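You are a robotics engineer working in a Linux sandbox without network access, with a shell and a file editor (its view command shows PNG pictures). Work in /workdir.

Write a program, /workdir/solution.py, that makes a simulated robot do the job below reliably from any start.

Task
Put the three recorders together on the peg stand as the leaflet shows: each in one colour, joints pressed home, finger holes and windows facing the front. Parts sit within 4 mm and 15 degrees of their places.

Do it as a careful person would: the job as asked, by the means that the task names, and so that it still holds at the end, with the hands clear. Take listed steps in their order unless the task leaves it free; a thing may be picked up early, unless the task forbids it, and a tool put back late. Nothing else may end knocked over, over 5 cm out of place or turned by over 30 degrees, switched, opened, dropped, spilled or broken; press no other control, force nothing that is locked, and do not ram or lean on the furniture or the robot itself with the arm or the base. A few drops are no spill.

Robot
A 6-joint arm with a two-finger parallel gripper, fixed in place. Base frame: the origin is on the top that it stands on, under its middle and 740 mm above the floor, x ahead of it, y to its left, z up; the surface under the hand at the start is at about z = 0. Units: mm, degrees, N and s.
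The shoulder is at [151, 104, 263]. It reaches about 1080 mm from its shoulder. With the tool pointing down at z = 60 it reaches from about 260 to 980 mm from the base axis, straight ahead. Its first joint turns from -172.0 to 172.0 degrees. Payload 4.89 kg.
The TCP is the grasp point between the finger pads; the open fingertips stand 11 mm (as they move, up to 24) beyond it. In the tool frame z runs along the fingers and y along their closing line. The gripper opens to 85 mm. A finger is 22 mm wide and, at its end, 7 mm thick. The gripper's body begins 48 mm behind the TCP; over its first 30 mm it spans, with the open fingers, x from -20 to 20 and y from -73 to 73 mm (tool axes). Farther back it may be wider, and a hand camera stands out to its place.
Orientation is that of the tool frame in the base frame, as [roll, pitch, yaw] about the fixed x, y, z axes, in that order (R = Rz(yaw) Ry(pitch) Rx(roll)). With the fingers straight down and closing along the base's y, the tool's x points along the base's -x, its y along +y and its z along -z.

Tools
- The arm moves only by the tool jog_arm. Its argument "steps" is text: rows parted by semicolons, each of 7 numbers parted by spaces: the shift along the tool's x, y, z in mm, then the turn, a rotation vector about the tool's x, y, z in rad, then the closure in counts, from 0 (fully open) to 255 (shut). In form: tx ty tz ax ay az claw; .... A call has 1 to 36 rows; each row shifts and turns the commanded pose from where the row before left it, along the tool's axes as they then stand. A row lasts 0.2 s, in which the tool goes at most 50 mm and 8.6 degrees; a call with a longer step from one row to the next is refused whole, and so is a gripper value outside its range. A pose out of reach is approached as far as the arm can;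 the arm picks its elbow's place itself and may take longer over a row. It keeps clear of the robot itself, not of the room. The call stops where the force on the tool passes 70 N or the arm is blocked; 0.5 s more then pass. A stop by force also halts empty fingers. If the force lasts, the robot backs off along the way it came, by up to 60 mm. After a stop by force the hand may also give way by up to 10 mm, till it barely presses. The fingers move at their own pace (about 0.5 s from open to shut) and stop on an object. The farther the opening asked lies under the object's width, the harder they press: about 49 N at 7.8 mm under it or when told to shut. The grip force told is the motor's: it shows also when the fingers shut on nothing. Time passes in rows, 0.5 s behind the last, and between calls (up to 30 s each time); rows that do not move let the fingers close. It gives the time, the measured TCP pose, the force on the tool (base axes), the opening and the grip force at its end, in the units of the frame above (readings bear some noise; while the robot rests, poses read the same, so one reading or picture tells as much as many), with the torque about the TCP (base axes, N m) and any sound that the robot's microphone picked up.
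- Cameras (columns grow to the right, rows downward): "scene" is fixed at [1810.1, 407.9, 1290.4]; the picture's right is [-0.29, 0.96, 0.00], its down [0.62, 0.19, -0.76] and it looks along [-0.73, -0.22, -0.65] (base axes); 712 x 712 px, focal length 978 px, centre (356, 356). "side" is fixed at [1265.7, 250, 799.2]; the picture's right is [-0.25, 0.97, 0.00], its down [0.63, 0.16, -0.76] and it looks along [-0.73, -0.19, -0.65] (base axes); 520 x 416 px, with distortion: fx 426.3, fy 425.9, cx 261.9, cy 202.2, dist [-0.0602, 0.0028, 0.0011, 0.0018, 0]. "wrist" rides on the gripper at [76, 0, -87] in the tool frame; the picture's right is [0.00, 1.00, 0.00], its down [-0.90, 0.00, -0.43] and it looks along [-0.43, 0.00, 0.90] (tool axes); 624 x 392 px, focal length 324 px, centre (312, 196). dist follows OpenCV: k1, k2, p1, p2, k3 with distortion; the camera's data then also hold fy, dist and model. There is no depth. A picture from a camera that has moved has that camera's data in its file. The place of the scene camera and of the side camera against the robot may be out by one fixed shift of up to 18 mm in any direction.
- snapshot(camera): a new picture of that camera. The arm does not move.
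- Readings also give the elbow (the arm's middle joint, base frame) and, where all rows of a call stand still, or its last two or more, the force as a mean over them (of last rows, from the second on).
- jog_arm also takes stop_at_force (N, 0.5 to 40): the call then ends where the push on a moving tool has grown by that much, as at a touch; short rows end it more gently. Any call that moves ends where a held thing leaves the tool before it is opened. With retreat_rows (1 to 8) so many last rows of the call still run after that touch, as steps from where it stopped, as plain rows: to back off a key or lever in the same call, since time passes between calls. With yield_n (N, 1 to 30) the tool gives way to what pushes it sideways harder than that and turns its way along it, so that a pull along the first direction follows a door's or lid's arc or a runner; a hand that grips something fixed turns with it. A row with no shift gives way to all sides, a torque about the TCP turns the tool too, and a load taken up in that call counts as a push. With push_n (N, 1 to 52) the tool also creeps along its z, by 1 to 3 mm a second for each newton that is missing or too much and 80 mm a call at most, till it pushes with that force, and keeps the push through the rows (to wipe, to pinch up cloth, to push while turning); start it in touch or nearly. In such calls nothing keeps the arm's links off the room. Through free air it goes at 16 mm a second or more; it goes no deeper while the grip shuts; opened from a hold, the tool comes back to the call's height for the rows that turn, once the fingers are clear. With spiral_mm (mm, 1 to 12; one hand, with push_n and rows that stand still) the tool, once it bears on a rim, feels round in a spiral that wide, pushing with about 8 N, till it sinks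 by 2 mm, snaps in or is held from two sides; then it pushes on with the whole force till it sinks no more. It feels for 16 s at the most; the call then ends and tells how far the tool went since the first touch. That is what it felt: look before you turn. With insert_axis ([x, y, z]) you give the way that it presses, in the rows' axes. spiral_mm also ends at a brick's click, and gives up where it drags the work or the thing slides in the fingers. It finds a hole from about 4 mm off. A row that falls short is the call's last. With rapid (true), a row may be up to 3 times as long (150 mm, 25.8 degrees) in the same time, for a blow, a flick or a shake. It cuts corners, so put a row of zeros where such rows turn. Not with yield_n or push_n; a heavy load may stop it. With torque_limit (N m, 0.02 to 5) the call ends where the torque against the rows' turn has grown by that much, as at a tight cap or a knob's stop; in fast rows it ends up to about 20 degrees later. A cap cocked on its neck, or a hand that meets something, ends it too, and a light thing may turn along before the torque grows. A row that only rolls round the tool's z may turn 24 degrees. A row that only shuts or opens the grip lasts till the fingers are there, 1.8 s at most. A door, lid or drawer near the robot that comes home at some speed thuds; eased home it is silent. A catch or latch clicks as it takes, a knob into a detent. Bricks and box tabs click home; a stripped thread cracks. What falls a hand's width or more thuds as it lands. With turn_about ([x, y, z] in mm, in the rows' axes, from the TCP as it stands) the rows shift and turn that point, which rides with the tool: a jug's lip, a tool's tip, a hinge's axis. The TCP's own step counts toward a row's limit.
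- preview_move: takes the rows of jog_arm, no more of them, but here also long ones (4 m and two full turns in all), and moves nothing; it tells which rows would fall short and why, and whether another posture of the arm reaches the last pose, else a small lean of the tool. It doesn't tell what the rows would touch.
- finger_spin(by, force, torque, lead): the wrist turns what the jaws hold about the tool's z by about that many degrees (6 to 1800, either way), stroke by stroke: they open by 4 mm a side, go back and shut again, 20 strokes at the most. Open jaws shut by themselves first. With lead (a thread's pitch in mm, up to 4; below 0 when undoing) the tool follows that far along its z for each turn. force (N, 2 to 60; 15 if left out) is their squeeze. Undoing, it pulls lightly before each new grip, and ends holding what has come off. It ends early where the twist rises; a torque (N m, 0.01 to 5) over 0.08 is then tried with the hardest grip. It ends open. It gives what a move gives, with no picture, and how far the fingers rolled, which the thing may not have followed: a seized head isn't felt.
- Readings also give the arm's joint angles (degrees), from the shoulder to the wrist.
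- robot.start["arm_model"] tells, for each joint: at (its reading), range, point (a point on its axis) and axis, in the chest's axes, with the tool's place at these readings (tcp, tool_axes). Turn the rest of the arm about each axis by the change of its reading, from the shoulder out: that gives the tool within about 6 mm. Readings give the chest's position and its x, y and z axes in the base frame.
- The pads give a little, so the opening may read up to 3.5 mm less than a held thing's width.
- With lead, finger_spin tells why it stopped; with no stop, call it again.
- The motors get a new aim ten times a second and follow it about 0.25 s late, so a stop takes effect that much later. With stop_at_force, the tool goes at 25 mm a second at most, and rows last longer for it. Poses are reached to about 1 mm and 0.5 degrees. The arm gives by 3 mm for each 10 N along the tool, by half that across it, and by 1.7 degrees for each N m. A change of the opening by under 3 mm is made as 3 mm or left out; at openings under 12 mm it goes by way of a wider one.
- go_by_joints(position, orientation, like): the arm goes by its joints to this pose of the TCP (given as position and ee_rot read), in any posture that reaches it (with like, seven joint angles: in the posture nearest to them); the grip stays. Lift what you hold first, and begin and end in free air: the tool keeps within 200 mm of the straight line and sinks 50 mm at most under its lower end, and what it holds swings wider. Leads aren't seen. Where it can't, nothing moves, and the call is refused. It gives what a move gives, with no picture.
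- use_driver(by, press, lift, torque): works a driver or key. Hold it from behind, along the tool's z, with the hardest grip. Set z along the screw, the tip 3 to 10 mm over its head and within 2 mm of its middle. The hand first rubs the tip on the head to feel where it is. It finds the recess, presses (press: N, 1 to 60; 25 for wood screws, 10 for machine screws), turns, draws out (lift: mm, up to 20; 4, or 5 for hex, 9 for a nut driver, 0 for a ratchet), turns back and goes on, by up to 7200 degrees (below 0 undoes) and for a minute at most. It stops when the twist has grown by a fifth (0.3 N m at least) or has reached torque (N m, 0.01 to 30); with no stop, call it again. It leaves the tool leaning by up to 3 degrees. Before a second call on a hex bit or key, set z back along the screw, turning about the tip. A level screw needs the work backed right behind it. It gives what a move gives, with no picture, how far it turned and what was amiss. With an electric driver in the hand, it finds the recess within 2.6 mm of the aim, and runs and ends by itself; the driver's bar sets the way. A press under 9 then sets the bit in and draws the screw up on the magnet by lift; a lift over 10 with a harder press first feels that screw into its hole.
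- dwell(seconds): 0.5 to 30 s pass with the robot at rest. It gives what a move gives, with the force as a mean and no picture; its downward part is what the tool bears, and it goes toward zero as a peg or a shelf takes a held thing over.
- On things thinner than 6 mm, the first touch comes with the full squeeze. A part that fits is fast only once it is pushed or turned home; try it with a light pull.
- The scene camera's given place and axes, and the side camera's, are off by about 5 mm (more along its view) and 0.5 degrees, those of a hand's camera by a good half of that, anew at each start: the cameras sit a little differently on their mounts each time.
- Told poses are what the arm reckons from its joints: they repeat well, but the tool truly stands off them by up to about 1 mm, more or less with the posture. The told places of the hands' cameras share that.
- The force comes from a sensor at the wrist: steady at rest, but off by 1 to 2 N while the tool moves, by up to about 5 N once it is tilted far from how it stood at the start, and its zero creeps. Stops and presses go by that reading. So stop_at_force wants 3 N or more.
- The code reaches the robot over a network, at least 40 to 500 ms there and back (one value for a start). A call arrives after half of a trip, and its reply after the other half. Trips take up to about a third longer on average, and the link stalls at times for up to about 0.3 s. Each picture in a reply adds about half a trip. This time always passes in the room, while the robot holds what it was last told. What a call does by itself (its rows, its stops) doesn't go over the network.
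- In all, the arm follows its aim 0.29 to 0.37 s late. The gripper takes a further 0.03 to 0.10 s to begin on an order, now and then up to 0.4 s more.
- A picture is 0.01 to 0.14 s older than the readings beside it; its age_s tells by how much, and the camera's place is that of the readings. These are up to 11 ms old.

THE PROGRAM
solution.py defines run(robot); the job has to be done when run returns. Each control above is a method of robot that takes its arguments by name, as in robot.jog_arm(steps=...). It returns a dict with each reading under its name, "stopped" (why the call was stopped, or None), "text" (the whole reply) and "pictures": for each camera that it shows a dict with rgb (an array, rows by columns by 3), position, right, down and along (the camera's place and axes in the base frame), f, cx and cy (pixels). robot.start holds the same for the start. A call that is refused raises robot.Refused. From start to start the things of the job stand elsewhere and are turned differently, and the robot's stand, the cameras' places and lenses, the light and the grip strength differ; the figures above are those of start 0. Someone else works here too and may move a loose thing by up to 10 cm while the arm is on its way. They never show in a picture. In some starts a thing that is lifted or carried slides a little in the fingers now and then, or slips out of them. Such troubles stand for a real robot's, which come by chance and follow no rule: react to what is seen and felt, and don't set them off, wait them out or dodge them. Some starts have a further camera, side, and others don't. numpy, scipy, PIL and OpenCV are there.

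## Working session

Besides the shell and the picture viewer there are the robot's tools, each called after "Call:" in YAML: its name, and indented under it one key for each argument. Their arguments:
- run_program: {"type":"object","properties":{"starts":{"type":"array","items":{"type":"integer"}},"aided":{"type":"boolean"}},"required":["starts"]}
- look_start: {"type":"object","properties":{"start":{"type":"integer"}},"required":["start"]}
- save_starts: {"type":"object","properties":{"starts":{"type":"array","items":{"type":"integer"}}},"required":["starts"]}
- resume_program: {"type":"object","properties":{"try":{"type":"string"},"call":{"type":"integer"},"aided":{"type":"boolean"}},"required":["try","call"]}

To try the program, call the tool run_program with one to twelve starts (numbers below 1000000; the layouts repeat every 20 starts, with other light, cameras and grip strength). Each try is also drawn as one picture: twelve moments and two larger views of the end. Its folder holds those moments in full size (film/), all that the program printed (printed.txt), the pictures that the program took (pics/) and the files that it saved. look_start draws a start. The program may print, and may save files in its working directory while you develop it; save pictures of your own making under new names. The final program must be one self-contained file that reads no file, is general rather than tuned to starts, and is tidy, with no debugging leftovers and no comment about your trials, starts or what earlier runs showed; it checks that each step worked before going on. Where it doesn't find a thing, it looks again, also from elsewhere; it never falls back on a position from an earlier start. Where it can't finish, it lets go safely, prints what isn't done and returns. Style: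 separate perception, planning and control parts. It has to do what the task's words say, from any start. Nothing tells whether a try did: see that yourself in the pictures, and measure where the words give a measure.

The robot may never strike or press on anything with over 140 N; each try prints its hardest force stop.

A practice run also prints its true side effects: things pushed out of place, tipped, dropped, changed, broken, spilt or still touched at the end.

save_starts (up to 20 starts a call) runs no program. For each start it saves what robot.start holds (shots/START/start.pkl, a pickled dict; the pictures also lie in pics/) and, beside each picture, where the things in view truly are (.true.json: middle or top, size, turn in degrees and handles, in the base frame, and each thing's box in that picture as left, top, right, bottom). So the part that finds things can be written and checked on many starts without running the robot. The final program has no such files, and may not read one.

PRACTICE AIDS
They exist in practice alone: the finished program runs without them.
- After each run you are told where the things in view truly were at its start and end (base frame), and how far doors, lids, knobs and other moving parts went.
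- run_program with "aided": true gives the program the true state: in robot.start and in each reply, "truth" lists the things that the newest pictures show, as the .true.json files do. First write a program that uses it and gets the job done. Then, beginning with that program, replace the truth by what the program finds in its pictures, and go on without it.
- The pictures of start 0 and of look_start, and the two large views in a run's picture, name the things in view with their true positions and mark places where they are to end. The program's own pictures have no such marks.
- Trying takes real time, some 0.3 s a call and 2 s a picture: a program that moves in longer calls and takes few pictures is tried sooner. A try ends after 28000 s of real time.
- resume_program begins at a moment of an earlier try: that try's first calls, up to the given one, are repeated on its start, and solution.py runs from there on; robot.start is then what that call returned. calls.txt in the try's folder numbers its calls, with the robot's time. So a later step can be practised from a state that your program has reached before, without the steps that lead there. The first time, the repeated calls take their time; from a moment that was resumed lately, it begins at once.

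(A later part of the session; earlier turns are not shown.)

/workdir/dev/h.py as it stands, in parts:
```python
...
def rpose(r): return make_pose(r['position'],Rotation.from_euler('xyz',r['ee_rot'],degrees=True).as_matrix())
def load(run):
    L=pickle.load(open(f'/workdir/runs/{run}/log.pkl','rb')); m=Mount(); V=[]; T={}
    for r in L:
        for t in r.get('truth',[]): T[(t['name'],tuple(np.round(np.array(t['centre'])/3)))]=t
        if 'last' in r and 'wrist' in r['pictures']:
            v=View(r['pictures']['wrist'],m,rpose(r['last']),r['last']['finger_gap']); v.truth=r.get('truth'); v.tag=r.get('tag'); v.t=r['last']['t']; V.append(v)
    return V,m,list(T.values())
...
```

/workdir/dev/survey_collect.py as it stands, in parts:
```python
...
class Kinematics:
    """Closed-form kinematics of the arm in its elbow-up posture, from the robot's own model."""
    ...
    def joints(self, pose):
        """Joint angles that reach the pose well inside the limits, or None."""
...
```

```bash
cd /workdir; cat dev/src/36_detect.py dev/src/38_scene.py
```

```text
# ---- Rough places of things, where several pictures agree ----


@dataclass
class Grid:
    """A square of cells on the table; the first index runs along x."""

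    centre: np.ndarray
    reach: float
    pitch: float

    def __post_init__(self):
        self.count = round(2 * self.reach / self.pitch) + 1
        self.corner = np.array(self.centre[:2]) - self.reach

    def place(self, cell, height):
        return np.append(self.corner + self.pitch * np.array(cell), height)

    def cells(self, points):
        return (points[..., :2] - self.corner) / self.pitch

    def offsets(self, reach, angle):
        """For a filter mask: each cell's offset from the middle, along and across a heading."""
        steps = np.arange(-round(reach / self.pitch), round(reach / self.pitch) + 1) * self.pitch
        return [np.abs(steps[:, None] * d[0] + steps * d[1])
                for d in (level(angle), level(angle + 90.0))]

    def gather(self, view, image, height):
        """What an image of this view shows at each cell, at this height."""
        camera = invert(view.pose)
        lens = np.array([[view.focal, 0, view.centre[0]], [0, view.focal, view.centre[1]], [0, 0, 1]])
        warp = lens @ np.column_stack([self.pitch * camera[:3, 1], self.pitch * camera[:3, 0],
                                       apply(camera, self.place((0, 0), height))])
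        seen = cv2.warpPerspective(image, warp, (self.count, self.count),
                                   flags=cv2.INTER_LINEAR | cv2.WARP_INVERSE_MAP)
        index = np.arange(self.count)
        seen[warp[2, 0] * index + warp[2, 1] * index[:, None] + warp[2, 2] < 30.0] = 0
        return seen


def contrast(image, inner, outer):
    """At each cell: the image's mean under one mask, less its mean under another."""
    return cv2.filter2D(image, -1, inner / inner.sum() - outer / outer.sum())


def peaks(images, count, least):
    """The highest separate peaks of a stack of images, as (which image, cell) pairs."""
    best, which = np.max(images, 0), np.argmax(images, 0)
    found = map(tuple, np.argwhere((best >= ndimage.maximum_filter(best, 7)) & (best > least)))
    return [(which[cell], cell) for cell in sorted(found, key=lambda cell: -best[cell])[:count]]


def propose_boards(views, grid):
    votes = sum(grid.gather(view, np.dstack([view.tint["brown"] * view.open, view.open]),
                            BOARD_SIZE[2]) for view in views)
    share = votes[..., 0] / (votes[..., 1] + 0.7)
    angles, fits = range(0, 180, 6), []
    for angle in angles:
        along, across = grid.offsets(135.0, angle)
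        beyond = np.maximum(along - BOARD_SIZE[0] / 2, across - BOARD_SIZE[1] / 2)
        fits.append(contrast(share, beyond < 0.0, (beyond > 4.0) & (beyond < 20.0)))
    return [make_pose(grid.place(cell, 0.0), rotation(angles[which] * UP))
            for which, cell in peaks(fits, 6, 0.12)]


def joint_colours(view):
    """Per pixel: how much it looks like a red, an ivory and a blue joint, and whether it is open."""
    smooth = cv2.GaussianBlur(view.rgb.astype(np.float32), (0, 0), 1.0)
    width = 2 * round(24.0 * view.focal / max(view.position[2] - 80.0, 150.0)) + 1
    pallor = cv2.morphologyEx(smooth[..., 2] + 20.0, cv2.MORPH_CLOSE, np.ones((5, 5)))
    around = cv2.morphologyEx(pallor, cv2.MORPH_OPEN, np.ones((width, width)))
    usual = cv2.medianBlur(view.rgb[..., 2], min(3 * width, 255)) + 20.0
    ivory = view.tint["ivory"] * ramp(pallor / np.maximum(around, usual), 1.08, 1.3)
    stack = np.dstack([view.tint["red"], ivory, view.tint["blue"], np.ones_like(ivory)])
    return (stack * view.open[..., None]).astype(np.float32)


def propose_joints(views, grid, parts):
    """Rough poses of these joints, standing and lying, as (part, pose) pairs."""
    heights = np.array([15.0, 27.0, 43.0, 60.0, 80.0, 100.0, 120.0, 140.0, 160.0, 175.0])
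    votes = np.zeros((len(heights), grid.count, grid.count, 4), np.float32)
    for view in views:
        colours = joint_colours(view)
        for layer, height in zip(votes, heights):
            layer += grid.gather(view, colours, height)
    radius = np.hypot(*grid.offsets(35.0, 0.0))
    ways = list(itertools.product((0, 1), range(0, 180, 10)))
    for part in parts:
        own, length = votes[..., COLOURS.index(part.colour)], part.shape.length
        share = own / (votes[..., 3] - 0.45 * (votes[..., :3].sum(-1) - own) + 0.7)
        column = share[heights < length + 8.0].mean(0)
        if length + 30.0 < heights[-1]:
            column -= 0.6 * share[heights > length + 30.0].mean(0)
        for _, cell in peaks([contrast(column, radius < 12.0, np.abs(radius - 30.0) < 5.0)], 5, 0.08):
            yield part, make_pose(grid.place(cell, 0.0))
        fits = []
        for layer, angle in ways:
            along, across = grid.offsets(length / 2 + 25.0, angle)
            beyond = np.maximum(along - length / 2, across - 12.0)
            fits.append(contrast(share[layer] - 0.5 * share[4], ramp(beyond, 2.5, -2.5),
                                 (beyond > 6.0) & (beyond < 20.0)))
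        for which, cell in peaks(fits, 3, 0.12):
            layer, angle = ways[which]
            for bore in (level(angle), -level(angle)):
                yield part, make_pose(grid.place(cell, heights[layer]) - 0.5 * length * bore,
                                      axes_from(bore, UP))


class FreeSpace:
    """The air over the table through which the camera has seen the bare top or a known thing."""

    def __init__(self, centre, views):
        self.grid = Grid(centre, 750.0, 10.0)
        self.heights = np.arange(0.0, CEILING, 20.0)
        self.free = np.zeros((len(self.heights), self.grid.count, self.grid.count), bool)
        self.top_votes = np.zeros((self.grid.count, self.grid.count, 2), np.float32)
        self.room = None
        around = np.array([centre + 175.0 * level(angle) for angle in range(0, 360, 5)])
        colours = np.vstack([sample(view.rgb, view.project(around))[view.shows(around)]
                             for view in views])
        self.top_colour = np.median(chroma(colours), axis=1)

    def carve(self, view, known):
        """Take in a picture, with the point clouds of the things that have a model of their own."""
        a, b, light = chroma(cv2.GaussianBlur(view.rgb, (0, 0), 1.2))
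        top = ((np.abs(a - self.top_colour[0]) < 0.09) & (np.abs(b - self.top_colour[1] - 0.03) < 0.15)
               & (light > 0.35 * self.top_colour[2])) * view.open
        self.top_votes += self.grid.gather(view, np.dstack([top, view.open]), 0.0)
        things = np.zeros_like(top)
        for points in known:
            if np.min((points - view.position) @ view.pose[:3, 2]) > 30.0:
                fill_hull(things, view.project(points))
        plain = cv2.medianBlur(top | cv2.dilate(things, np.ones((9, 9))), 5) * view.open
        inside = cv2.distanceTransform(plain, cv2.DIST_L2, 3)
        for layer, height in zip(self.free, self.heights):
            cell_size = self.grid.pitch * view.focal / max(view.position[2] - height, 30.0)
            layer |= self.grid.gather(view, inside, height) > 0.6 * cell_size
        self.room = None

    def clearance(self, points):
        """How far each point is from anything that may be there; negative inside of it."""
        if self.room is None:
            solid = np.pad(~(self.free | self.free[0]), ((0, 6), (0, 0), (0, 0)))
            size = (20.0, self.grid.pitch, self.grid.pitch)
            self.room = (ndimage.distance_transform_edt(~solid, size)
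                         - ndimage.distance_transform_edt(solid, size))
        cells = np.column_stack([points[:, 2] / 20.0, self.grid.cells(points)])
        return ndimage.map_coordinates(self.room, cells.T, order=1, mode="nearest")

    def bare_places(self, margin):
        """Points on the table's top with at least this much bare top all round."""
        bare = self.top_votes[..., 0] > np.maximum(0.3 * self.top_votes[..., 1], 2.5)
        roomy = ndimage.distance_transform_edt(bare) * self.grid.pitch > margin
        return [self.grid.place(3 * cell, 0.0) for cell in np.argwhere(roomy[::3, ::3])]


# ---- Everything that is known of the table ----


def gaps_between(first, second):
    """For two sets of balls: the gap between each pair."""
    return cdist(first[:, :3], second[:, :3]) - first[:, 3:] - second[:, 3]


def post_balls(place, top, radius):
    return np.array([(place[0], place[1], z, radius) for z in np.arange(top - radius, 10.0, -5.0)])


class Scene:
    """The stand, the drying boards, the nine joints and the free space between them."""

    def __init__(self):
        self.mount = Mount()
        self.stand = StandTracker(self.mount)
        self.parts = [Part(shape, colour) for shape in SHAPES for colour in COLOURS]
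        self.boards = []
        self.space = None
        self.views = []  # the pictures since anything last moved

    def missing(self):
        return [part for part in self.parts if part.pose is None]

    def below(self, part):
        """The joints of the same recorder that go under this one."""
        return [other for other in self.parts
                if other.colour == part.colour and other.shape.home < part.shape.home]

    def seat(self, part):
        return self.stand.pose @ make_pose([PEG_X, dot_place(part.colour)[1], part.shape.home])

    def slabs(self):
        stand = [] if self.stand.pose is None else [(self.stand.pose, STAND_SIZE)]
        return [(board, BOARD_SIZE) for board in self.boards] + stand

    def ground(self, points, margin=0.0):
        """The height of the table, board or stand under each point."""
        height = np.zeros(np.shape(points)[:-1])
        for pose, size in self.slabs():
            over = np.all(np.abs(apply(invert(pose), points)[..., :2]) < size[:2] / 2 + margin, -1)
            height = np.maximum(height, over * size[2])
        return height

    def pins(self):
        return [apply(board, (x, y, 0.0)) for board in self.boards for x, y in BOARD_PINS]

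    def joint_balls(self, *left_out):
        return np.vstack([np.zeros((0, 4))] + [part.shape.balls(part.pose) for part in self.parts
                                               if part.pose is not None and part not in left_out])

    def obstacles(self, *left_out):
        """Balls that fill the joints, the boards' pins and the stand's pegs."""
        posts = [post_balls(pin, PIN_TOP, PIN_RADIUS) for pin in self.pins()]
        if self.stand.pose is not None:
            posts += [post_balls(self.seat(part)[:3, 3], PEG_TOP, PEG_RADIUS)
                      for part in self.parts if part.shape is FOOT]
        return np.vstack([self.joint_balls(*left_out)] + posts)

    def take_in(self, view):
        """Note a new picture and follow the stand in it; tells how many of its dots show."""
        before = self.stand.pose
        dots = self.stand.update(view)
        if before is not None:
            for part in self.parts:
                if part.mounted:
                    part.pose = self.stand.pose @ invert(before) @ part.pose
        self.views = self.views[-23:] + [view]
        return dots

    def carve(self, view):
        known = [apply(pose, slab(size).reshape(-1, 3)) for pose, size in self.slabs()]
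        known += [apply(part.pose, part.shape.rings.reshape(-1, 3)) for part in self.parts
                  if part.pose is not None]
        known += [pin + box_corners((-3, -3, 0), (3, 3, PIN_TOP)) for pin in self.pins()]
        known += [apply(self.seat(part), box_corners((-4, -4, 0), (4, 4, FOOT.travel)))
                  for part in self.parts if part.shape is FOOT]
        self.space.carve(view, known)

    def views_of(self, point, count):
        """The nearest of the current pictures that show this point."""
        showing = [view for view in self.views if view.shows(point)]
        return sorted(showing, key=lambda view: np.linalg.norm(view.position - point))[:count]

    def find_boards(self, centre, reach):
        for guess in propose_boards(self.views, Grid(centre, reach, 5.0)):
            views = self.views_of(guess[:3, 3], 6)
            pose, score = fit_outline(slab(BOARD_SIZE), "brown", guess, views, STANDING,
                                      reaches=(12, 6, 3, 2), others=self.joint_balls())
            if score > 0.5 and len(views) >= 2:
                self.boards = [board for board in self.boards
                               if separation(board, pose)[0] > BOARD_SIZE[1]] + [pose]

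    def fit_loose(self, part, guess, views, reaches):
        """Fit a joint that stands or lies on the table, on a board or on the stand."""
        middle = apply(guess, 0.5 * part.shape.length * UP)
        if abs(guess[2, 2]) > 0.9:
            guess = shifted(guess, (self.ground(middle) + part.shape.length / 2 - middle[2]) * UP)
            freedom, frame = STANDING, None
        else:
            freedom, frame = LYING, make_pose(middle, axes_from(guess[:3, 2], UP))
        return fit_outline(part.shape.rings, part.colour, guess, views, freedom, frame, reaches,
                           self.joint_balls(part))

    def _judge(self, part, guess, thorough):
        """The fitted pose near a guess, and a score that is zero for one that cannot be."""
        views = self.views_of(apply(guess, 0.5 * part.shape.length * UP), 7 if thorough else 4)
        overlap = gaps_between(part.shape.balls(guess), self.joint_balls(part))
        if len(views) < 3 or np.min(overlap, initial=0.0) < -14.0:
            return guess, 0.0
        turns = (0, 90, 180, 270) if thorough and part.shape is HEAD else (0,)
        reaches = (6, 4, 3, 2) if thorough else (8, 4, 2)
        return max((self.fit_loose(part, spun(guess, turn), views, reaches) for turn in turns),
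                   key=lambda fit: fit[1])

    def find_joints(self, centre, reach):
        """Look for all the missing joints in the current pictures."""
        guesses = list(propose_joints(self.views_of(centre, 12), Grid(centre, reach, 5.0),
                                      self.missing()))
        guesses += [(part, make_pose(pin)) for part in self.missing() for pin in self.pins()
                    if part.colour == "ivory"]
        trials = [(part, *self._judge(part, guess, False)) for part, guess in guesses]
        trials = sorted((trial for trial in trials if trial[2] > 0.35), key=lambda t: -t[2])
        found = []
        for least in (0.78, 0.62):
            for part, guess, _ in trials:
                if part.pose is None:
                    pose, score = self._judge(part, guess, True)
                    if score > least:
                        part.pose = pose
                        found.append(part)
        for part in found:
            part.pose, _ = self.fit_loose(part, part.pose, self.views_of(part.middle, 7), (2, 1.5))
            for view in self.views_of(part.middle, 10):
                self.sight(part, view)

    def sight(self, part, view):
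        """Where one picture shows a loose joint, or None. Also gathers evidence for its front."""
        pose, score = self.fit_loose(part, part.pose, [view], (4, 2, 1.5))
        if score < 0.45 or separation(pose, part.pose)[0] > 4.0:
            return None
        if part.upright:
            square = make_pose(pose[:3, 3])
            part.evidence = part.evidence + front_evidence(part.shape, square, view,
                                                           self.joint_balls(part))
            front = read_front(part.evidence)
            part.front_known = front is not None
            if part.front_known:
                pose = spun(square, front)
                part.pose = make_pose(part.pose[:3, 3], pose[:3, :3])
        return pose
```

```bash
cd /workdir; cat dev/src/40_kinematics.py dev/h.py dev/x_sweep.py dev/build.sh dev/t.py dev/mont.py
```

```text
# ======================================================================================
# Planning
# ======================================================================================


class Kinematics:
    """Closed-form kinematics of the arm in its elbow-up posture, from the robot's own model."""

    MOVING = [0, 1, 3, 4, 5, 6]

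    def __init__(self, start):
        model = start["arm_model"]
        point = np.array(model["point"], float)[self.MOVING]
        axis = np.array(model["axis"], float)[self.MOVING]
        tcp = np.array(model["tcp"], float)
        self.shoulder = point[0] + start["chest position"]
        self.upper = np.linalg.norm(np.cross(point[2] - point[1], axis[1]))
        self.fore = np.linalg.norm(np.cross(point[3] - point[2], axis[1]))
        self.side = (point[4] - point[0]) @ axis[1]
        self.wrist = abs((point[5] - point[4]) @ axis[4])
        self.tool = (tcp - point[4]) @ axis[5]
        limits = np.array(model["range"], float)[self.MOVING]
        self.low = np.maximum(limits[:, 0] + 5.0, [-120, -90, 16, -60, 25, -180])
        self.high = np.minimum(limits[:, 1] - 5.0, [120, 110, 152, 230, 155, 180])

    def joints(self, pose):
        """Joint angles that reach the pose well inside the limits, or None."""
        z = pose[:3, 2]
        hub = pose[:3, 3] - self.tool * z - self.shoulder
        radius = math.hypot(hub[0], hub[1])
        if radius < self.side + 40.0:
            return None
        pan = heading(hub) - math.degrees(math.asin(self.side / radius))
        out, across = level(pan), level(pan + 90.0)
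        link = unit(np.cross(z, across))
        a, b = (hub - self.wrist * link) @ out, hub[2] - self.wrist * link[2]
        cosine = (a * a + b * b - self.upper ** 2 - self.fore ** 2) / (2 * self.upper * self.fore)
        if abs(cosine) > 1.0:
            return None
        elbow = math.acos(cosine)
        lift = math.atan2(a, b) - math.atan2(self.fore * math.sin(elbow),
                                             self.upper + self.fore * cosine)
        pitch = math.degrees(lift + elbow - math.atan2(-link[2], link @ out))
        roll = math.degrees(math.atan2(link @ pose[:3, 1], -link @ pose[:3, 0]))
        joints = np.array([pan, math.degrees(lift), math.degrees(elbow), wrap(pitch - 100) + 100,
                           angle_between(z, across), roll])
        return joints if np.all((joints >= self.low) & (joints <= self.high)) else None

    def chain(self, joints):
        """The tool's pose, and the places of elbow, forearm's end and both wrist joints."""
        lift, elbow, pitch, swing = np.radians(joints[1:5])
        out, across = level(joints[0]), level(joints[0] + 90.0)
        knee = self.shoulder + self.upper * (math.sin(lift) * out + math.cos(lift) * UP)
        end = knee + self.fore * (math.sin(lift + elbow) * out + math.cos(lift + elbow) * UP)
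        link = math.cos(lift + elbow - pitch) * out - math.sin(lift + elbow - pitch) * UP
        hub = end + self.side * across + self.wrist * link
        z = math.cos(swing) * across - math.sin(swing) * np.cross(link, across)
        pose = spun(make_pose(hub + self.tool * z, axes_from(z, -link)), joints[5])
        return pose, np.array([knee, end, end + self.side * across, hub])

    def bearing(self, point):
        return heading(point - self.shoulder)

    def around(self, azimuth, radius, height):
        """A point in cylinder coordinates about the arm's first joint."""
        return np.append(self.shoulder[:2], height) + radius * level(azimuth)

    def within_reach(self, pose):
        """The pose, leant outward and drawn inward as far as the arm needs, or None."""
        out = level(self.bearing(pose[:3, 3]))
        for amount in range(0, 25, 3):
            tried = make_pose(pose[:3, 3] - 4.0 * amount * out,
                              rotation(amount * np.cross(out, UP)) @ pose[:3, :3])
            if self.joints(tried) is not None:
                return tried
        return None

    def sweep(self, first, last):
        """Poses on the straight way in joint space between two sets of joint angles."""
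        change = np.abs(last - first)
        count = max(1, math.ceil(max(change[:3].sum() / 3.0, change[3:].max() / 6.0)))
        return [self.chain(first + (last - first) * (i + 1) / count)[0] for i in range(count)]


import sys,glob,pickle,time; sys.path.insert(0,'/workdir/dev')
from mont import mont
for f in sorted(glob.glob('/workdir/dev/src/*.py')): exec(compile(open(f).read(),f,'exec'))
def rpose(r): return make_pose(r['position'],Rotation.from_euler('xyz',r['ee_rot'],degrees=True).as_matrix())
def load(run):
    L=pickle.load(open(f'/workdir/runs/{run}/log.pkl','rb')); m=Mount(); V=[]; T={}
    for r in L:
        for t in r.get('truth',[]): T[(t['name'],tuple(np.round(np.array(t['centre'])/3)))]=t
        if 'last' in r and 'wrist' in r['pictures']:
            v=View(r['pictures']['wrist'],m,rpose(r['last']),r['last']['finger_gap']); v.truth=r.get('truth'); v.tag=r.get('tag'); v.t=r['last']['t']; V.append(v)
    return V,m,list(T.values())
def tparts(T):
    out=[]
    for t in T:
        for s in SHAPES:
            if s.name+' joint' in t['name']:
                out.append((s,make_pose(np.array(t['centre'])-s.length/2*UP,rotation((t['yaw']-90)*UP)) if t['tilt']<10 else None,t))
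    return out
SURV=[f'006_start{s}' for s in (1,2,3,4,5,7,8,9,10,11)]
def calib(V,m):
    tr=StandTracker(m); n=[tr.update(v) for v in V]; return tr,n
def draw(v,items,scale=3,crop=None,pad=14):
    im=cv2.resize(v.rgb[:,:,::-1],None,fx=scale,fy=scale,interpolation=cv2.INTER_CUBIC); al=[]
    for rings,pose in items:
        p,n=outline(rings,pose,v,150); px=v.project(apply(pose,p)); al.append(px)
        for q in px: cv2.circle(im,tuple(np.round(((q+.5)*scale-.5)*4).astype(int).tolist()),3,(0,255,0),-1,shift=2)
    if crop:
        a=np.vstack(al[:1])
        if len(a)<10: return None
        c=(a.min(0)+a.max(0))/2; r=np.ptp(a,axis=0).max()/2+pad
        im=cv2.resize(cv2.getRectSubPix(im,(int(2*r*scale),)*2,tuple(((c+.5)*scale).tolist())),(crop,crop),interpolation=cv2.INTER_AREA)
    return im
def tcolour(s,p,V): return max(COLOURS,key=lambda c:sum(sample(v.tint[c],v.project(apply(p,s.spine(10)))).sum()*(0.5 if c=='ivory' else 1) for v in V))
def wballs(s,p):
    return s.balls(p)
np.set_printoptions(precision=2,suppress=True,linewidth=220)
def report(S,T):
    o=[]
    for p in S.parts:
        tag=p.colour[0]+p.shape.name[0]
        if p.pose is None: o.append(tag+' MISSING'); continue
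        c=[t for s,_,t in tparts(T) if s is p.shape]
        t=min(c,key=lambda t:np.linalg.norm(p.middle-t['centre'])); d=np.linalg.norm(p.middle-t['centre'])
        o.append(f"{tag}{'' if p.upright else 'L'} {d:.1f}"+(' WRONG' if d>8 else '')+(f" y{wrap(heading(p.pose[:3,0])-t['yaw']+90):.0f}{'' if p.front_known else '?'}" if p.upright and (p.front_known or p.shape is HEAD) else ''))
    for b in S.boards:
        c=[t for t in T if 'board' in t['name']]
        if c:
            t=min(c,key=lambda t:np.linalg.norm(b[:2,3]-t['centre'][:2])); o.append(f"B {np.linalg.norm(b[:2,3]-t['centre'][:2]):.1f}/{wrap(2*(heading(b[:3,0])-t['yaw']))/2:.1f}")
    return '|'.join(o)
def hmap(S):
    sp=S.space; solid=~(sp.free|sp.free[0])
    im=cv2.applyColorMap((solid.sum(0)*14).astype(np.uint8),cv2.COLORMAP_TURBO)
    for p in sp.bare_places(70): im[tuple(sp.grid.cells(p).round().astype(int))]=255
    for b in S.obstacles(): im[tuple(sp.grid.cells(b).round().astype(int))]=(255,0,255)
    return im
def run(robot):
    K=Kinematics(robot.start); st={'r':robot.start}; f=open('log.txt','w')
    def P(r): return make_pose(r['position'],Rotation.from_euler('xyz',r['ee_rot'],degrees=True).as_matrix())
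    def follow(poses,step):
        a=P(st['r']); rows=[]
        for p in poses:
            for b in line(a,p,step,8.3):
                rows.append(' '.join(f'{v:.5f}' for v in np.r_[(invert(a)@b)[:3,3],np.radians(turn_between(a,b))])+' 0'); a=b
        for i in range(0,len(rows),36): st['r']=robot.jog_arm(steps=';'.join(rows[i:i+36]))
    def q(): return np.array(st['r']['joint angles'])[K.MOVING]
    def T():
        s=robot.snapshot(camera='scene')
        print(q()[:2].round(),[(t['name'][0],t['centre'][:2],t['yaw'],t['tilt']) for t in s['truth'] if t['name'] in('leaflet','patch chart')],st['r']['stopped'] or '',file=f)
    T()
    p=P(robot.start); p[2,3]=440; follow([p],48); T()
    g=q(); g[1:5]=[0,90,90,90]; follow(K.sweep(q(),g),48); T()
    for a in np.arange(10,-51,-10):
        g[0]=a; follow(K.sweep(q(),g),10); T()
    g[0]=45; follow(K.sweep(q(),g),48); T()
    s=robot.snapshot(camera='wrist'); print([(t['name'][0],t['centre'][:2],t['yaw'],t['tilt']) for t in s['truth'] if t['name'] in('leaflet','patch chart')],file=f)
    f.close()
#!/bin/bash
# usage: build.sh [tail.py]
cd /workdir; cat dev/src/*.py > solution.py; [ -n "$1" ] && cat $1 >> solution.py; python -c "import ast;ast.parse(open('/workdir/solution.py').read())"
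import json,glob
def truth(s):
    T={}
    for f in glob.glob(f'/workdir/shots/{s}/pics/*.true.json'):
        for t in json.load(open(f))['things']:
            T[(t['name'],tuple(t.get('centre',t.get('top',[]))))]=t
    return [T[k] for k in sorted(T)]
if __name__=='__main__':
  for s in range(20):
    print('--',s)
    o=[]
    for t in truth(s):
        n=t['name'].replace('recorder ','').replace(' joint','')
        o.append(f"{n}{[int(x) for x in t['centre']]}y{t['yaw']:.0f}"+(f" T{t['tilt']} z{t['foot_top_z']} {[(k,v) for k,v in t.items() if k not in ('name','centre','size','yaw','tilt','foot_top_z','box')]}" if t['tilt'] else ''))
    print('; '.join(o).replace(', ',','))
import cv2,sys,numpy as np
def mont(ims,cols,out,scale=1,labels=None):
    ims=[cv2.imread(i) if isinstance(i,str) else i for i in ims]
    if scale!=1: ims=[cv2.resize(i,None,fx=scale,fy=scale,interpolation=cv2.INTER_CUBIC if scale>1 else cv2.INTER_AREA) for i in ims]
    h=max(i.shape[0] for i in ims);w=max(i.shape[1] for i in ims)
    rows=-(-len(ims)//cols); M=np.zeros((rows*h,cols*w,3),np.uint8)
    for k,i in enumerate(ims):
        M[k//cols*h:k//cols*h+i.shape[0],k%cols*w:k%cols*w+i.shape[1]]=i
        if labels: cv2.putText(M,str(labels[k]),(k%cols*w+3,k//cols*h+14),0,0.5,(0,255,255),1)
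    cv2.imwrite(out,M)
if __name__=='__main__':
    mont(sys.argv[3:],int(sys.argv[1]),'/workdir/dev/z.png',float(sys.argv[2]),[a.split('/')[-1][:-4] for a in sys.argv[3:]])
```

View /workdir/start0/pics/000_scene.png

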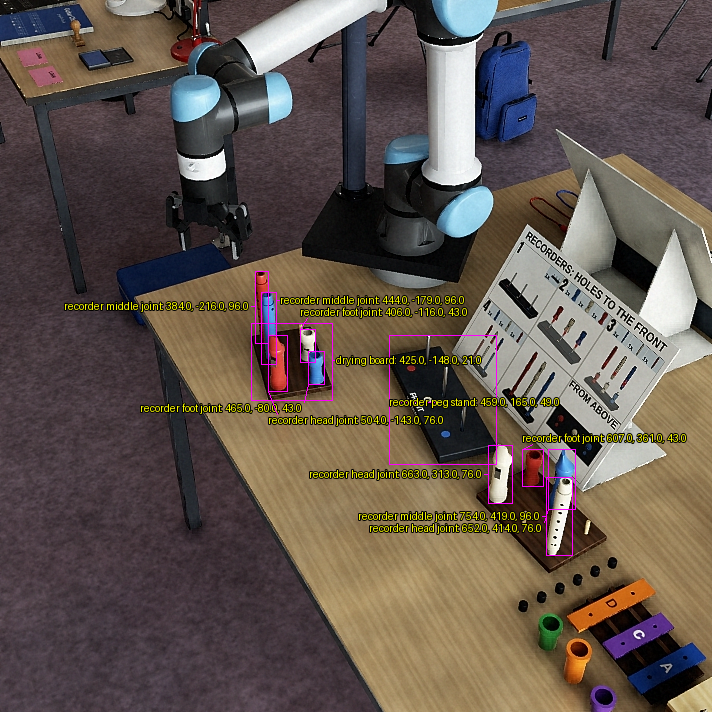

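```bash
cd /workdir; cat dev/a.py; cat dev/survey_collect.py; python dev/t.py | head -40
```

```text
exec(open('/workdir/dev/h.py').read())
ims=[]
for run in SURV:
    V,m,T=load(run); S=Scene(); t0=time.time()
    for v in V: v.mount=S.mount; S.take_in(v)
    o=[]
    for g in propose_boards(V,Grid(S.stand.pose[:3,3],620,5.)):
        vs=S.views_of(g[:3,3],6); p,sc=fit_outline(slab(BOARD_SIZE),'brown',g,vs,STANDING,reaches=(12,6,3,2))
        d=[min(np.linalg.norm(q[:2,3]-t['centre'][:2]) for t in T if 'board' in t['name']) for q in (g,p)]
        o.append(f'{d[0]:.0f}>{d[1]:.0f} {sc:.2f} n{len(vs)}')
        if d[0]<30 and len(ims)<12: ims.append(draw(vs[0],[(slab(BOARD_SIZE),p)],3,400))
    print(run,o)
mont(ims,4,'dev/z.png',1)
"""Assemble three recorders on their peg stand: feet first, then middles, then heads.

Parts of this file: geometry and models, perception, planning, control, and the job itself.
Lengths are in mm, angles in degrees, forces in N. A pose is a 4 x 4 matrix in the base frame.
"""
import itertools
import math
from dataclasses import dataclass, field

import cv2
import numpy as np
from scipy import ndimage
from scipy.optimize import least_squares
from scipy.spatial.transform import Rotation

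# ======================================================================================
# Geometry
# ======================================================================================

UP = np.array([0.0, 0.0, 1.0])


def unit(v):
    v = np.asarray(v, float)
    return v / np.maximum(np.linalg.norm(v, axis=-1, keepdims=True), 1e-9)


def wrap(angle):
    return (angle + 180.0) % 360.0 - 180.0


def heading(v):
    return math.degrees(math.atan2(v[1], v[0]))


def level(azimuth):
    """The level unit vector with this heading."""
    return np.array([math.cos(math.radians(azimuth)), math.sin(math.radians(azimuth)), 0.0])


def angle_between(a, b):
    return math.degrees(math.acos(float(np.clip(unit(a) @ unit(b), -1.0, 1.0))))


def rotation(vector):
    """Rotation matrix of a rotation vector in degrees."""
    return cv2.Rodrigues(np.radians(np.asarray(vector, float)))[0]


def turn_between(a, b):
    """Rotation vector in degrees, in the axes of pose a, that leads to pose b."""
    return Rotation.from_matrix(a[:3, :3].T @ b[:3, :3]).as_rotvec(degrees=True)


def make_pose(position=(0.0, 0.0, 0.0), axes=None):
    pose = np.eye(4)
    pose[:3, 3] = position
    if axes is not None:
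        pose[:3, :3] = axes
    return pose


def axes_from(z, x_hint):
    z = unit(z)
    x = unit(x_hint - (x_hint @ z) * z)
    return np.column_stack([x, np.cross(z, x), z])


def invert(pose):
    return make_pose(-pose[:3, :3].T @ pose[:3, 3], pose[:3, :3].T)


def apply(pose, points):
    return np.asarray(points, float) @ pose[:3, :3].T + pose[:3, 3]


def shifted(pose, offset):
    return make_pose(pose[:3, 3] + offset, pose[:3, :3])


def spun(pose, angle):
    """The pose turned about its own z."""
    return pose @ make_pose(axes=rotation(angle * UP))


def blend(a, b, share):
    return make_pose(a[:3, 3] + share * (b[:3, 3] - a[:3, 3]),
                     a[:3, :3] @ rotation(share * turn_between(a, b)))


def separation(a, b):
    """Distance and angle between two poses."""
    return np.linalg.norm(a[:3, 3] - b[:3, 3]), np.linalg.norm(turn_between(a, b))


def line(a, b, step, turn=7.5):
    """Poses from a (left out) to b, at most step and turn apart."""
    distance, angle = separation(a, b)
    count = max(1, math.ceil(distance / step), math.ceil(angle / turn))
    return [blend(a, b, (i + 1) / count) for i in range(count)]


def box_corners(low, high):
    return np.array(list(itertools.product(*zip(low, high))), float)


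def hand_down(azimuth, lean=0.0):
    """Tool axes with the camera's side at this azimuth; lean tips the fingers away from it."""
    return axes_from(-UP, level(azimuth)) @ rotation([0.0, -lean, 0.0])


# ======================================================================================
# Planning
# ======================================================================================


class Kinematics:
    """Closed-form kinematics of the arm in its elbow-up posture, from the robot's own model."""

    MOVING = [0, 1, 3, 4, 5, 6]

    def __init__(self, start):
        model = start["arm_model"]
        point = np.array(model["point"], float)[self.MOVING]
        axis = np.array(model["axis"], float)[self.MOVING]
        tcp = np.array(model["tcp"], float)
        self.shoulder = point[0] + start["chest position"]
        self.upper = np.linalg.norm(np.cross(point[2] - point[1], axis[1]))
        self.fore = np.linalg.norm(np.cross(point[3] - point[2], axis[1]))
        self.side = (point[4] - point[0]) @ axis[1]
        self.wrist = abs((point[5] - point[4]) @ axis[4])
        self.tool = (tcp - point[4]) @ axis[5]
        limits = np.array(model["range"], float)[self.MOVING]
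        self.low = np.maximum(limits[:, 0] + 5.0, [-120, -90, 16, -60, 25, -180])
        self.high = np.minimum(limits[:, 1] - 5.0, [120, 110, 152, 230, 155, 180])

    def joints(self, pose):
        """Joint angles that reach the pose well inside the limits, or None."""
        z = pose[:3, 2]
        hub = pose[:3, 3] - self.tool * z - self.shoulder
        radius = math.hypot(hub[0], hub[1])
        if radius < self.side + 40.0:
            return None
        pan = heading(hub) - math.degrees(math.asin(self.side / radius))
        out, across = level(pan), level(pan + 90.0)
        link = unit(np.cross(z, across))
        a, b = (hub - self.wrist * link) @ out, hub[2] - self.wrist * link[2]
        cosine = (a * a + b * b - self.upper ** 2 - self.fore ** 2) / (2 * self.upper * self.fore)
        if abs(cosine) > 1.0:
            return None
        elbow = math.acos(cosine)
        lift = math.atan2(a, b) - math.atan2(self.fore * math.sin(elbow),
                                             self.upper + self.fore * cosine)
        pitch = math.degrees(lift + elbow - math.atan2(-link[2], link @ out))
        roll = math.degrees(math.atan2(link @ pose[:3, 1], -link @ pose[:3, 0]))
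        joints = np.array([pan, math.degrees(lift), math.degrees(elbow), wrap(pitch - 100) + 100,
                           angle_between(z, across), roll])
        return joints if np.all((joints >= self.low) & (joints <= self.high)) else None

    def chain(self, joints):
        """The tool's pose, and the places of elbow, forearm's end and both wrist joints."""
        lift, elbow, pitch, swing = np.radians(joints[1:5])
        out, across = level(joints[0]), level(joints[0] + 90.0)
        knee = self.shoulder + self.upper * (math.sin(lift) * out + math.cos(lift) * UP)
        end = knee + self.fore * (math.sin(lift + elbow) * out + math.cos(lift + elbow) * UP)
        link = math.cos(lift + elbow - pitch) * out - math.sin(lift + elbow - pitch) * UP
        hub = end + self.side * across + self.wrist * link
        z = math.cos(swing) * across - math.sin(swing) * np.cross(link, across)
        pose = spun(make_pose(hub + self.tool * z, axes_from(z, -link)), joints[5])
        return pose, np.array([knee, end, end + self.side * across, hub])

    def bearing(self, point):
        return heading(point - self.shoulder)

    def around(self, azimuth, radius, height):
        """A point in cylinder coordinates about the arm's first joint."""
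        return np.append(self.shoulder[:2], height) + radius * level(azimuth)

    def within_reach(self, pose):
        """The pose, leant outward and drawn inward as far as the arm needs, or None."""
        out = level(self.bearing(pose[:3, 3]))
        for amount in range(0, 25, 3):
            tried = make_pose(pose[:3, 3] - 4.0 * amount * out,
                              rotation(amount * np.cross(out, UP)) @ pose[:3, :3])
            if self.joints(tried) is not None:
                return tried
        return None

    def sweep(self, first, last):
        """Poses on the straight way in joint space between two sets of joint angles."""
        change = np.abs(last - first)
        count = max(1, math.ceil(max(change[:3].sum() / 3.0, change[3:].max() / 6.0)))
        return [self.chain(first + (last - first) * (i + 1) / count)[0] for i in range(count)]


import pickle,time
def run(robot):
    K=Kinematics(robot.start); log=[robot.start]; st={'r':robot.start}
    def P(r): return make_pose(r['position'],Rotation.from_euler('xyz',r['ee_rot'],degrees=True).as_matrix())
    def follow(poses):
        a=P(st['r']); rows=[]
        for p in poses:
            for b in line(a,p,48,8.3):
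                rows.append(' '.join(f'{v:.5f}' for v in np.r_[(invert(a)@b)[:3,3],np.radians(turn_between(a,b))])+' 0'); a=b
        for i in range(0,len(rows),36): st['r']=robot.jog_arm(steps=';'.join(rows[i:i+36]))
        print(st['r']['t'],np.round(separation(P(st['r']),a),1),st['r']['stopped'],np.round(np.abs(K.joints(a)-np.array(st['r']['joint angles'])[K.MOVING]).max(),1))
    def view(p):
        follow(K.sweep(np.array(st['r']['joint angles'])[K.MOVING],K.joints(p)))
        r=dict(robot.snapshot(camera='wrist')); r['last']=st['r']; log.append(r)
    t0=time.time()
    p=P(robot.start); p[2,3]=440; follow([p])
    S=np.array([t['centre'] for t in robot.start['truth'] if 'stand' in t['name']][0]); az=K.bearing(S)
    for d in (-60,-30,0,30,60): view(make_pose(K.around(np.clip(az+d,-90,90),450,450),hand_down(az+d+180,-5)))
    for d in (55,33,11,-11,-33,-55): view(make_pose(K.around(np.clip(az+d,-90,90),740,420),hand_down(az+d+75*np.sign(d))))
    for d in (-60,60): view(make_pose(np.append(S[:2],330)+40*level(az+180+d),hand_down(az+180+d)))
    pickle.dump(log,open('log.pkl','wb')); print('real',time.time()-t0, ' '*1500)
-- 0
drying board[425,-148,21]y31; foot[406,-116,43]y91; foot[465,-80,43]y-4; foot[607,361,43]y-16; head[504,-143,76]y81; head[652,414,76]y9; head[663,313,76]y74; middle[384,-216,96]y61; middle[444,-179,96]y-24; middle[754,419,96]y94; peg stand[459,165,49]y33
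-- 1
drying board[493,-109,21]y106; leaflet[145,-375,133]y89; pin cap[345,40,7]y90; pin cap[380,40,7]y90; pin cap[415,40,7]y90; pin cap[450,40,7]y90; foot[344,-737,43]y148; foot[347,-667,43]y53; foot[477,-186,43]y41; head[421,-669,76]y138; head[458,-119,76]y66; head[549,-147,26]y-109 T87 z[4.0,48.0] []; middle[416,-809,96]y118; middle[418,-739,96]y33; middle[510,-31,96]y151; peg stand[412,-408,49]y47
-- 2
leaflet[136,-365,133]y89; foot[337,-709,43]y150; foot[337,-639,43]y55; foot[521,-152,43]y-7; head[411,-640,76]y140; head[456,9,16]y128 T90 z[-1.0,32.0] []; head[552,-168,26]y167 T87 z[4.0,49.0] []; middle[411,-780,96]y120; middle[411,-710,96]y35; middle[658,-73,96]y103; peg stand[353,-352,49]y-85
-- 3
foot[336,-95,43]y119; foot[372,-35,43]y24; foot[619,310,43]y-147; head[435,-73,76]y109; head[649,225,15]y-120 T90 z[-4.0,34.0] []; head[661,376,76]y3; middle[364,-193,96]y89; middle[400,-133,96]y4; middle[762,370,96]y88; peg stand[563,130,49]y153
-- 4
drying board[421,-209,21]y97; pin cap[445,40,7]y90; pin cap[480,40,7]y90; pin cap[515,40,7]y90; pin cap[550,40,7]y90; pin cap[585,40,7]y90; foot[392,-696,43]y149; foot[393,-626,43]y54; foot[393,-283,43]y32; head[385,-213,76]y57; head[465,-257,26]y15 T87 z[8.0,45.0] []; head[467,-628,76]y139; middle[449,-135,96]y142; middle[464,-768,96]y119; middle[466,-698,96]y34; peg stand[537,-413,49]y8
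-- 5
drying board[458,-178,21]y22; foot[443,-164,43]y-47; foot[509,-117,43]y-13; foot[773,124,43]y3; head[537,-185,76]y72; head[799,189,76]y28; head[842,117,28]y105 T90 z[12.0,43.0] []; middle[408,-238,96]y52; middle[473,-212,96]y-33; middle[893,227,96]y113; peg stand[513,175,49]y45
-- 6
drying board[797,320,21]y56; leaflet[313,270,133]y46; patch chart[123,457,170]y-135; foot[481,-113,43]y108; foot[528,-61,43]y13; foot[718,302,43]y-179; head[582,-111,76]y98; head[766,341,76]y16; head[788,242,76]y81; middle[488,-215,96]y78; middle[535,-163,96]y-7; middle[867,357,96]y101; peg stand[538,161,49]y26
-- 7
leaflet[470,319,133]y48; patch chart[194,386,170]y-135; foot[375,-142,43]y116; foot[414,-84,43]y21; foot[793,228,43]y-47; head[475,-126,76]y106; head[795,160,25]y-45 T93 z[3.0,47.0] []; head[859,250,76]y-22; middle[396,-242,96]y86; middle[436,-184,96]y1; middle[949,202,96]y63; peg stand[617,78,49]y-39
-- 8
drying board[590,342,21]y42; leaflet[311,348,133]y42; pin cap[672,445,7]y45; pin cap[697,421,7]y45; pin cap[721,396,7]y45; pin cap[746,371,7]y45; foot[370,-161,43]y79; foot[436,-138,43]y-16; foot[513,323,43]y-23; head[463,-184,26]y-112 T87 z[4.0,48.0] []; head[562,268,76]y67; head[565,370,76]y2; middle[327,-253,96]y49; middle[394,-231,96]y-36; middle[666,362,96]y87; peg stand[445,68,49]y128
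-- 9
drying board[742,252,21]y69; leaflet[300,291,133]y36; pin cap[742,445,7]y45; pin cap[767,421,7]y45; pin cap[792,396,7]y45; pin cap[817,371,7]y45; foot[455,-118,43]y77; foot[522,-98,43]y-18; foot[682,199,43]y4; head[564,-169,25]y161 T90 z[6.0,44.0] []; head[708,265,76]y29; head[838,115,16]y145 T90 z[-3.0,34.0] []; middle[409,-209,96]y47; middle[476,-189,96]y-38; middle[802,304,96]y114; peg stand[435,115,49]y50
-- 10
leaflet[185,-392,133]y93; patch chart[-36,-490,170]y-90; foot[431,-742,43]y151; foot[431,-672,43]y56; foot[431,-161,43]y28; head[296,-118,16]y-168 T90 z[-2.0,33.0] []; head[505,-671,76]y141; head[589,-156,16]y178 T90 z[-2.0,33.0] []; middle[497,-17,96]y138; middle[505,-741,96]y36; middle[506,-811,96]y121; peg stand[423,-397,49]y113
-- 11
drying board[432,251,21]y123; leaflet[326,-193,133]y130; foot[439,172,43]y58; foot[770,-149,43]y67; foot[785,-218,43]y162; head[401,231,76]y83; head[500,230,26]y-99 T87 z[4.0,48.0] []; head[842,-133,76]y152; middle[424,330,96]y168; middle[857,-202,96]y47; middle[872,-270,96]y132; peg stand[563,-51,49]y176
-- 12
leaflet[512,365,133]y40; patch chart[194,386,170]y-135; foot[371,-135,43]y127; foot[399,-70,43]y32; foot[727,279,43]y-19; head[551,-155,16]y139 T90 z[-1.0,32.0] []; head[776,329,76]y6; head[780,227,76]y71; middle[411,-228,96]y97; middle[438,-164,96]y12; middle[878,328,96]y91; peg stand[629,94,49]y3
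-- 13
leaflet[358,211,133]y44; patch chart[194,386,170]y-135; foot[371,-44,43]y93; foot[429,-5,43]y-2; foot[768,195,43]y-25; head[470,-67,76]y83; head[816,138,76]y65; head[822,240,76]y0; middle[353,-144,96]y63; middle[411,-106,96]y-22; middle[923,228,96]y85; peg stand[673,72,49]y146
-- 14
drying board[376,-131,21]y20; foot[364,-97,43]y80; foot[430,-73,43]y-15; foot[672,279,43]y-77; head[455,-142,76]y70; head[699,226,76]y61; head[726,320,27]y154 T90 z[9.0,45.0] []; middle[323,-190,96]y50; middle[389,-166,96]y-35; middle[812,309,96]y81; peg stand[547,107,49]y170
-- 15
drying board[563,-148,21]y94; leaflet[144,-454,133]y94; foot[375,-660,43]y5; foot[376,-571,43]y48; foot[530,-220,43]y29; head[449,-580,76]y133; head[526,-150,76]y54; head[604,-215,76]y119; middle[433,-719,96]y113; middle[441,-650,96]y28; middle[595,-75,96]y139; peg stand[484,-403,49]y-174
-- 16
leaflet[152,-459,133]y87; patch bay[-245,-440,50]y-90; patch chart[-86,-440,170]y-90; foot[353,-690,43]y69; foot[405,-621,43]y28; foot[563,-225,43]y22; head[471,-655,76]y113; head[566,-155,76]y47; head[637,-228,76]y112; middle[407,-780,96]y93; middle[439,-718,96]y8; middle[643,-88,96]y132; peg stand[358,-353,49]y80
-- 17
drying board[415,-154,21]y82; leaflet[399,339,133]y48; foot[361,-141,43]y-143; foot[389,-79,43]y47; foot[791,106,43]y-10; head[462,-90,76]y132; head[831,163,76]y15; head[852,64,76]y80; middle[442,-228,96]y112; middle[452,-159,96]y27; middle[932,179,96]y100; peg stand[533,170,49]y32
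-- 18
drying board[503,-51,21]y56; foot[472,-30,43]y116; foot[512,28,43]y21; foot[675,362,43]y-32; head[573,-13,76]y106; head[715,300,76]y58; head[734,400,76]y-7; middle[495,-129,96]y86; middle[534,-71,96]y1; middle[833,376,96]y78; peg stand[440,227,49]y52
-- 19
drying board[796,242,21]y45; leaflet[422,230,133]y45; patch chart[231,361,170]y-135; foot[562,-192,43]y110; foot[607,-138,43]y15; foot[720,219,43]y-20; head[664,-186,76]y100; head[770,268,76]y5; head[781,141,25]y-102 T90 z[6.0,44.0] []; middle[574,-293,96]y80; middle[619,-239,96]y-5; middle[871,266,96]y90; peg stand[612,26,49]y134
```

```bash
cd /workdir; df -h . | tail -1; ls runs/005_start0 runs/005_start0/pics | head -20; cat runs/009_start13/log.txt runs/009_start6/log.txt; python - <<'E'
exec(open('/workdir/dev/h.py').read())
for s in range(20):
    r=pickle.load(open(f'shots/{s}/start.pkl','rb')); K=Kinematics(r); print(s,np.round(r['position']),np.round(r['ee_rot']),K.joints(rpose(r)))
L=pickle.load(open('runs/005_start0/log.pkl','rb'))
for r in L:
    if r.get('stopped'): print(r['stopped'])
E
```

```text
/dev/vda        252G  1.9G   80G   3% /
runs/005_start0:
calls.txt
film
film.png
log.pkl
pics
printed.txt
solution.py

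runs/005_start0/pics:
000_scene.json
000_scene.png
000_side.json
000_side.png
000_wrist.json
000_wrist.png
013_wrist.json
013_wrist.png
020_wrist.json
020_wrist.png
[30. 20.] [('l', [358.0, 211.0], 44.0, 0), ('p', [194.0, 386.0], -135.0, 0)] 
[30. 19.] [] 
[30.  0.] [('p', [194.0, 386.0], -135.0, 0), ('l', [358.0, 211.0], 44.0, 0)] 
[10.  0.] [('l', [358.0, 211.0], 44.0, 0)] 
[-0.  0.] [('l', [358.0, 211.0], 44.0, 0)] 
[-10.   0.] [('l', [358.0, 211.0], 44.0, 0)] 
[-20.   0.] [] 
[-30.  -0.] [] 
[-40.  -0.] [] 
[-50.   0.] [] 
[45.  0.] [('p', [238.0, 398.0], -127.0, 0), ('l', [422.0, 220.0], 50.0, 0)] 
[('p', [238.0, 398.0], -127.0, 0), ('l', [422.0, 220.0], 50.0, 0)]
[18.  1.] [('l', [313.0, 270.0], 46.0, 0), ('p', [123.0, 457.0], -135.0, 0)] 
[18. -3.] [('l', [313.0, 270.0], 46.0, 0)] 
[18.  0.] [('l', [313.0, 270.0], 46.0, 0)] 
[10.  0.] [('l', [313.0, 270.0], 46.0, 0)] 
[-0. -0.] [('l', [322.0, 274.0], 47.0, 0)] 
[-10.   0.] [] 
[-20.  -0.] [] 
[-30.  -0.] [] 
[-40.  -0.] [] 
[-50.   0.] [] 
[45.  0.] [('p', [123.0, 457.0], -135.0, 0), ('l', [375.0, 292.0], 50.0, 0)] 
[('p', [123.0, 457.0], -135.0, 0), ('l', [375.0, 292.0], 50.0, 0)]
0 [ 536. -237.  335.] [-180.    0.  180.] [-41.07   5.1  101.14 106.3   90.08 -41.07]
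1 [ 384. -201.  356.] [-180.    0.  180.] [-52.41 -17.73 117.9  100.17  90.   -52.41]
2 [ 342. -384.  336.] [-180.    0. -180.] [-70.05  -2.64 108.92 106.28  90.   -70.15]
3 [640.   4. 355.] [-180.    0.  180.] [-12.96  11.07  91.17 102.24  90.   -12.96]
4 [ 519. -170.  272.] [-180.    0. -180.] [-36.24   2.59 113.74 116.39  90.08 -36.34]
5 [590. -25. 348.] [-180.    0. -180.] [-17.33   4.45  99.75 104.2   90.   -17.33]
6 [466. 271. 299.] [-180.    0. -180.] [ 17.83   0.8  111.18 111.98  90.    17.73]
7 [565. 386. 353.] [ 180.    0. -180.] [ 25.19  18.64  81.73 100.37  90.    25.19]
8 [457. 306. 325.] [-180.   -0.  180.] [ 22.05   1.39 106.5  107.8   89.96  22.15]
9 [547. 422. 353.] [ 180.    0. -180.] [ 28.9   19.79  80.18 100.02  89.91  28.8 ]
10 [ 136. -609.  357.] [-180.    0. -180.] [-95.53  15.55  85.2  100.75  90.   -95.63]
11 [461.  -9. 265.] [ 180.    0. -180.] [-20.85  -9.98 126.33 116.35  90.   -20.85]
12 [412. 266. 314.] [ 180.    0. -180.] [ 19.38  -6.72 115.91 109.19  90.    19.38]
13 [543. 430. 353.] [-180.    0.  180.] [29.76 20.14 79.75 99.9  90.   29.76]
14 [ 565. -180.  358.] [180.   0. 180.] [-34.07   4.96  97.8  102.76  90.   -33.97]
15 [ 438. -321.  339.] [ 180.    0. -180.] [-56.05   0.07 105.84 105.9   90.   -56.05]
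16 [ 128. -452.  285.] [-180.    0.  180.] [-98.54  -2.84 117.02 114.18  90.   -98.54]
17 [531. -24. 265.] [ 180.    0. -180.] [-19.49   0.6  116.96 117.56  90.   -19.49]
18 [ 408. -142.  350.] [-180.    0.  180.] [-42.98 -18.35 119.37 101.09  90.07 -42.98]
19 [576. 362. 353.] [-180.    0. -180.] [ 22.83  17.91  82.73 100.65  90.    22.83]
```

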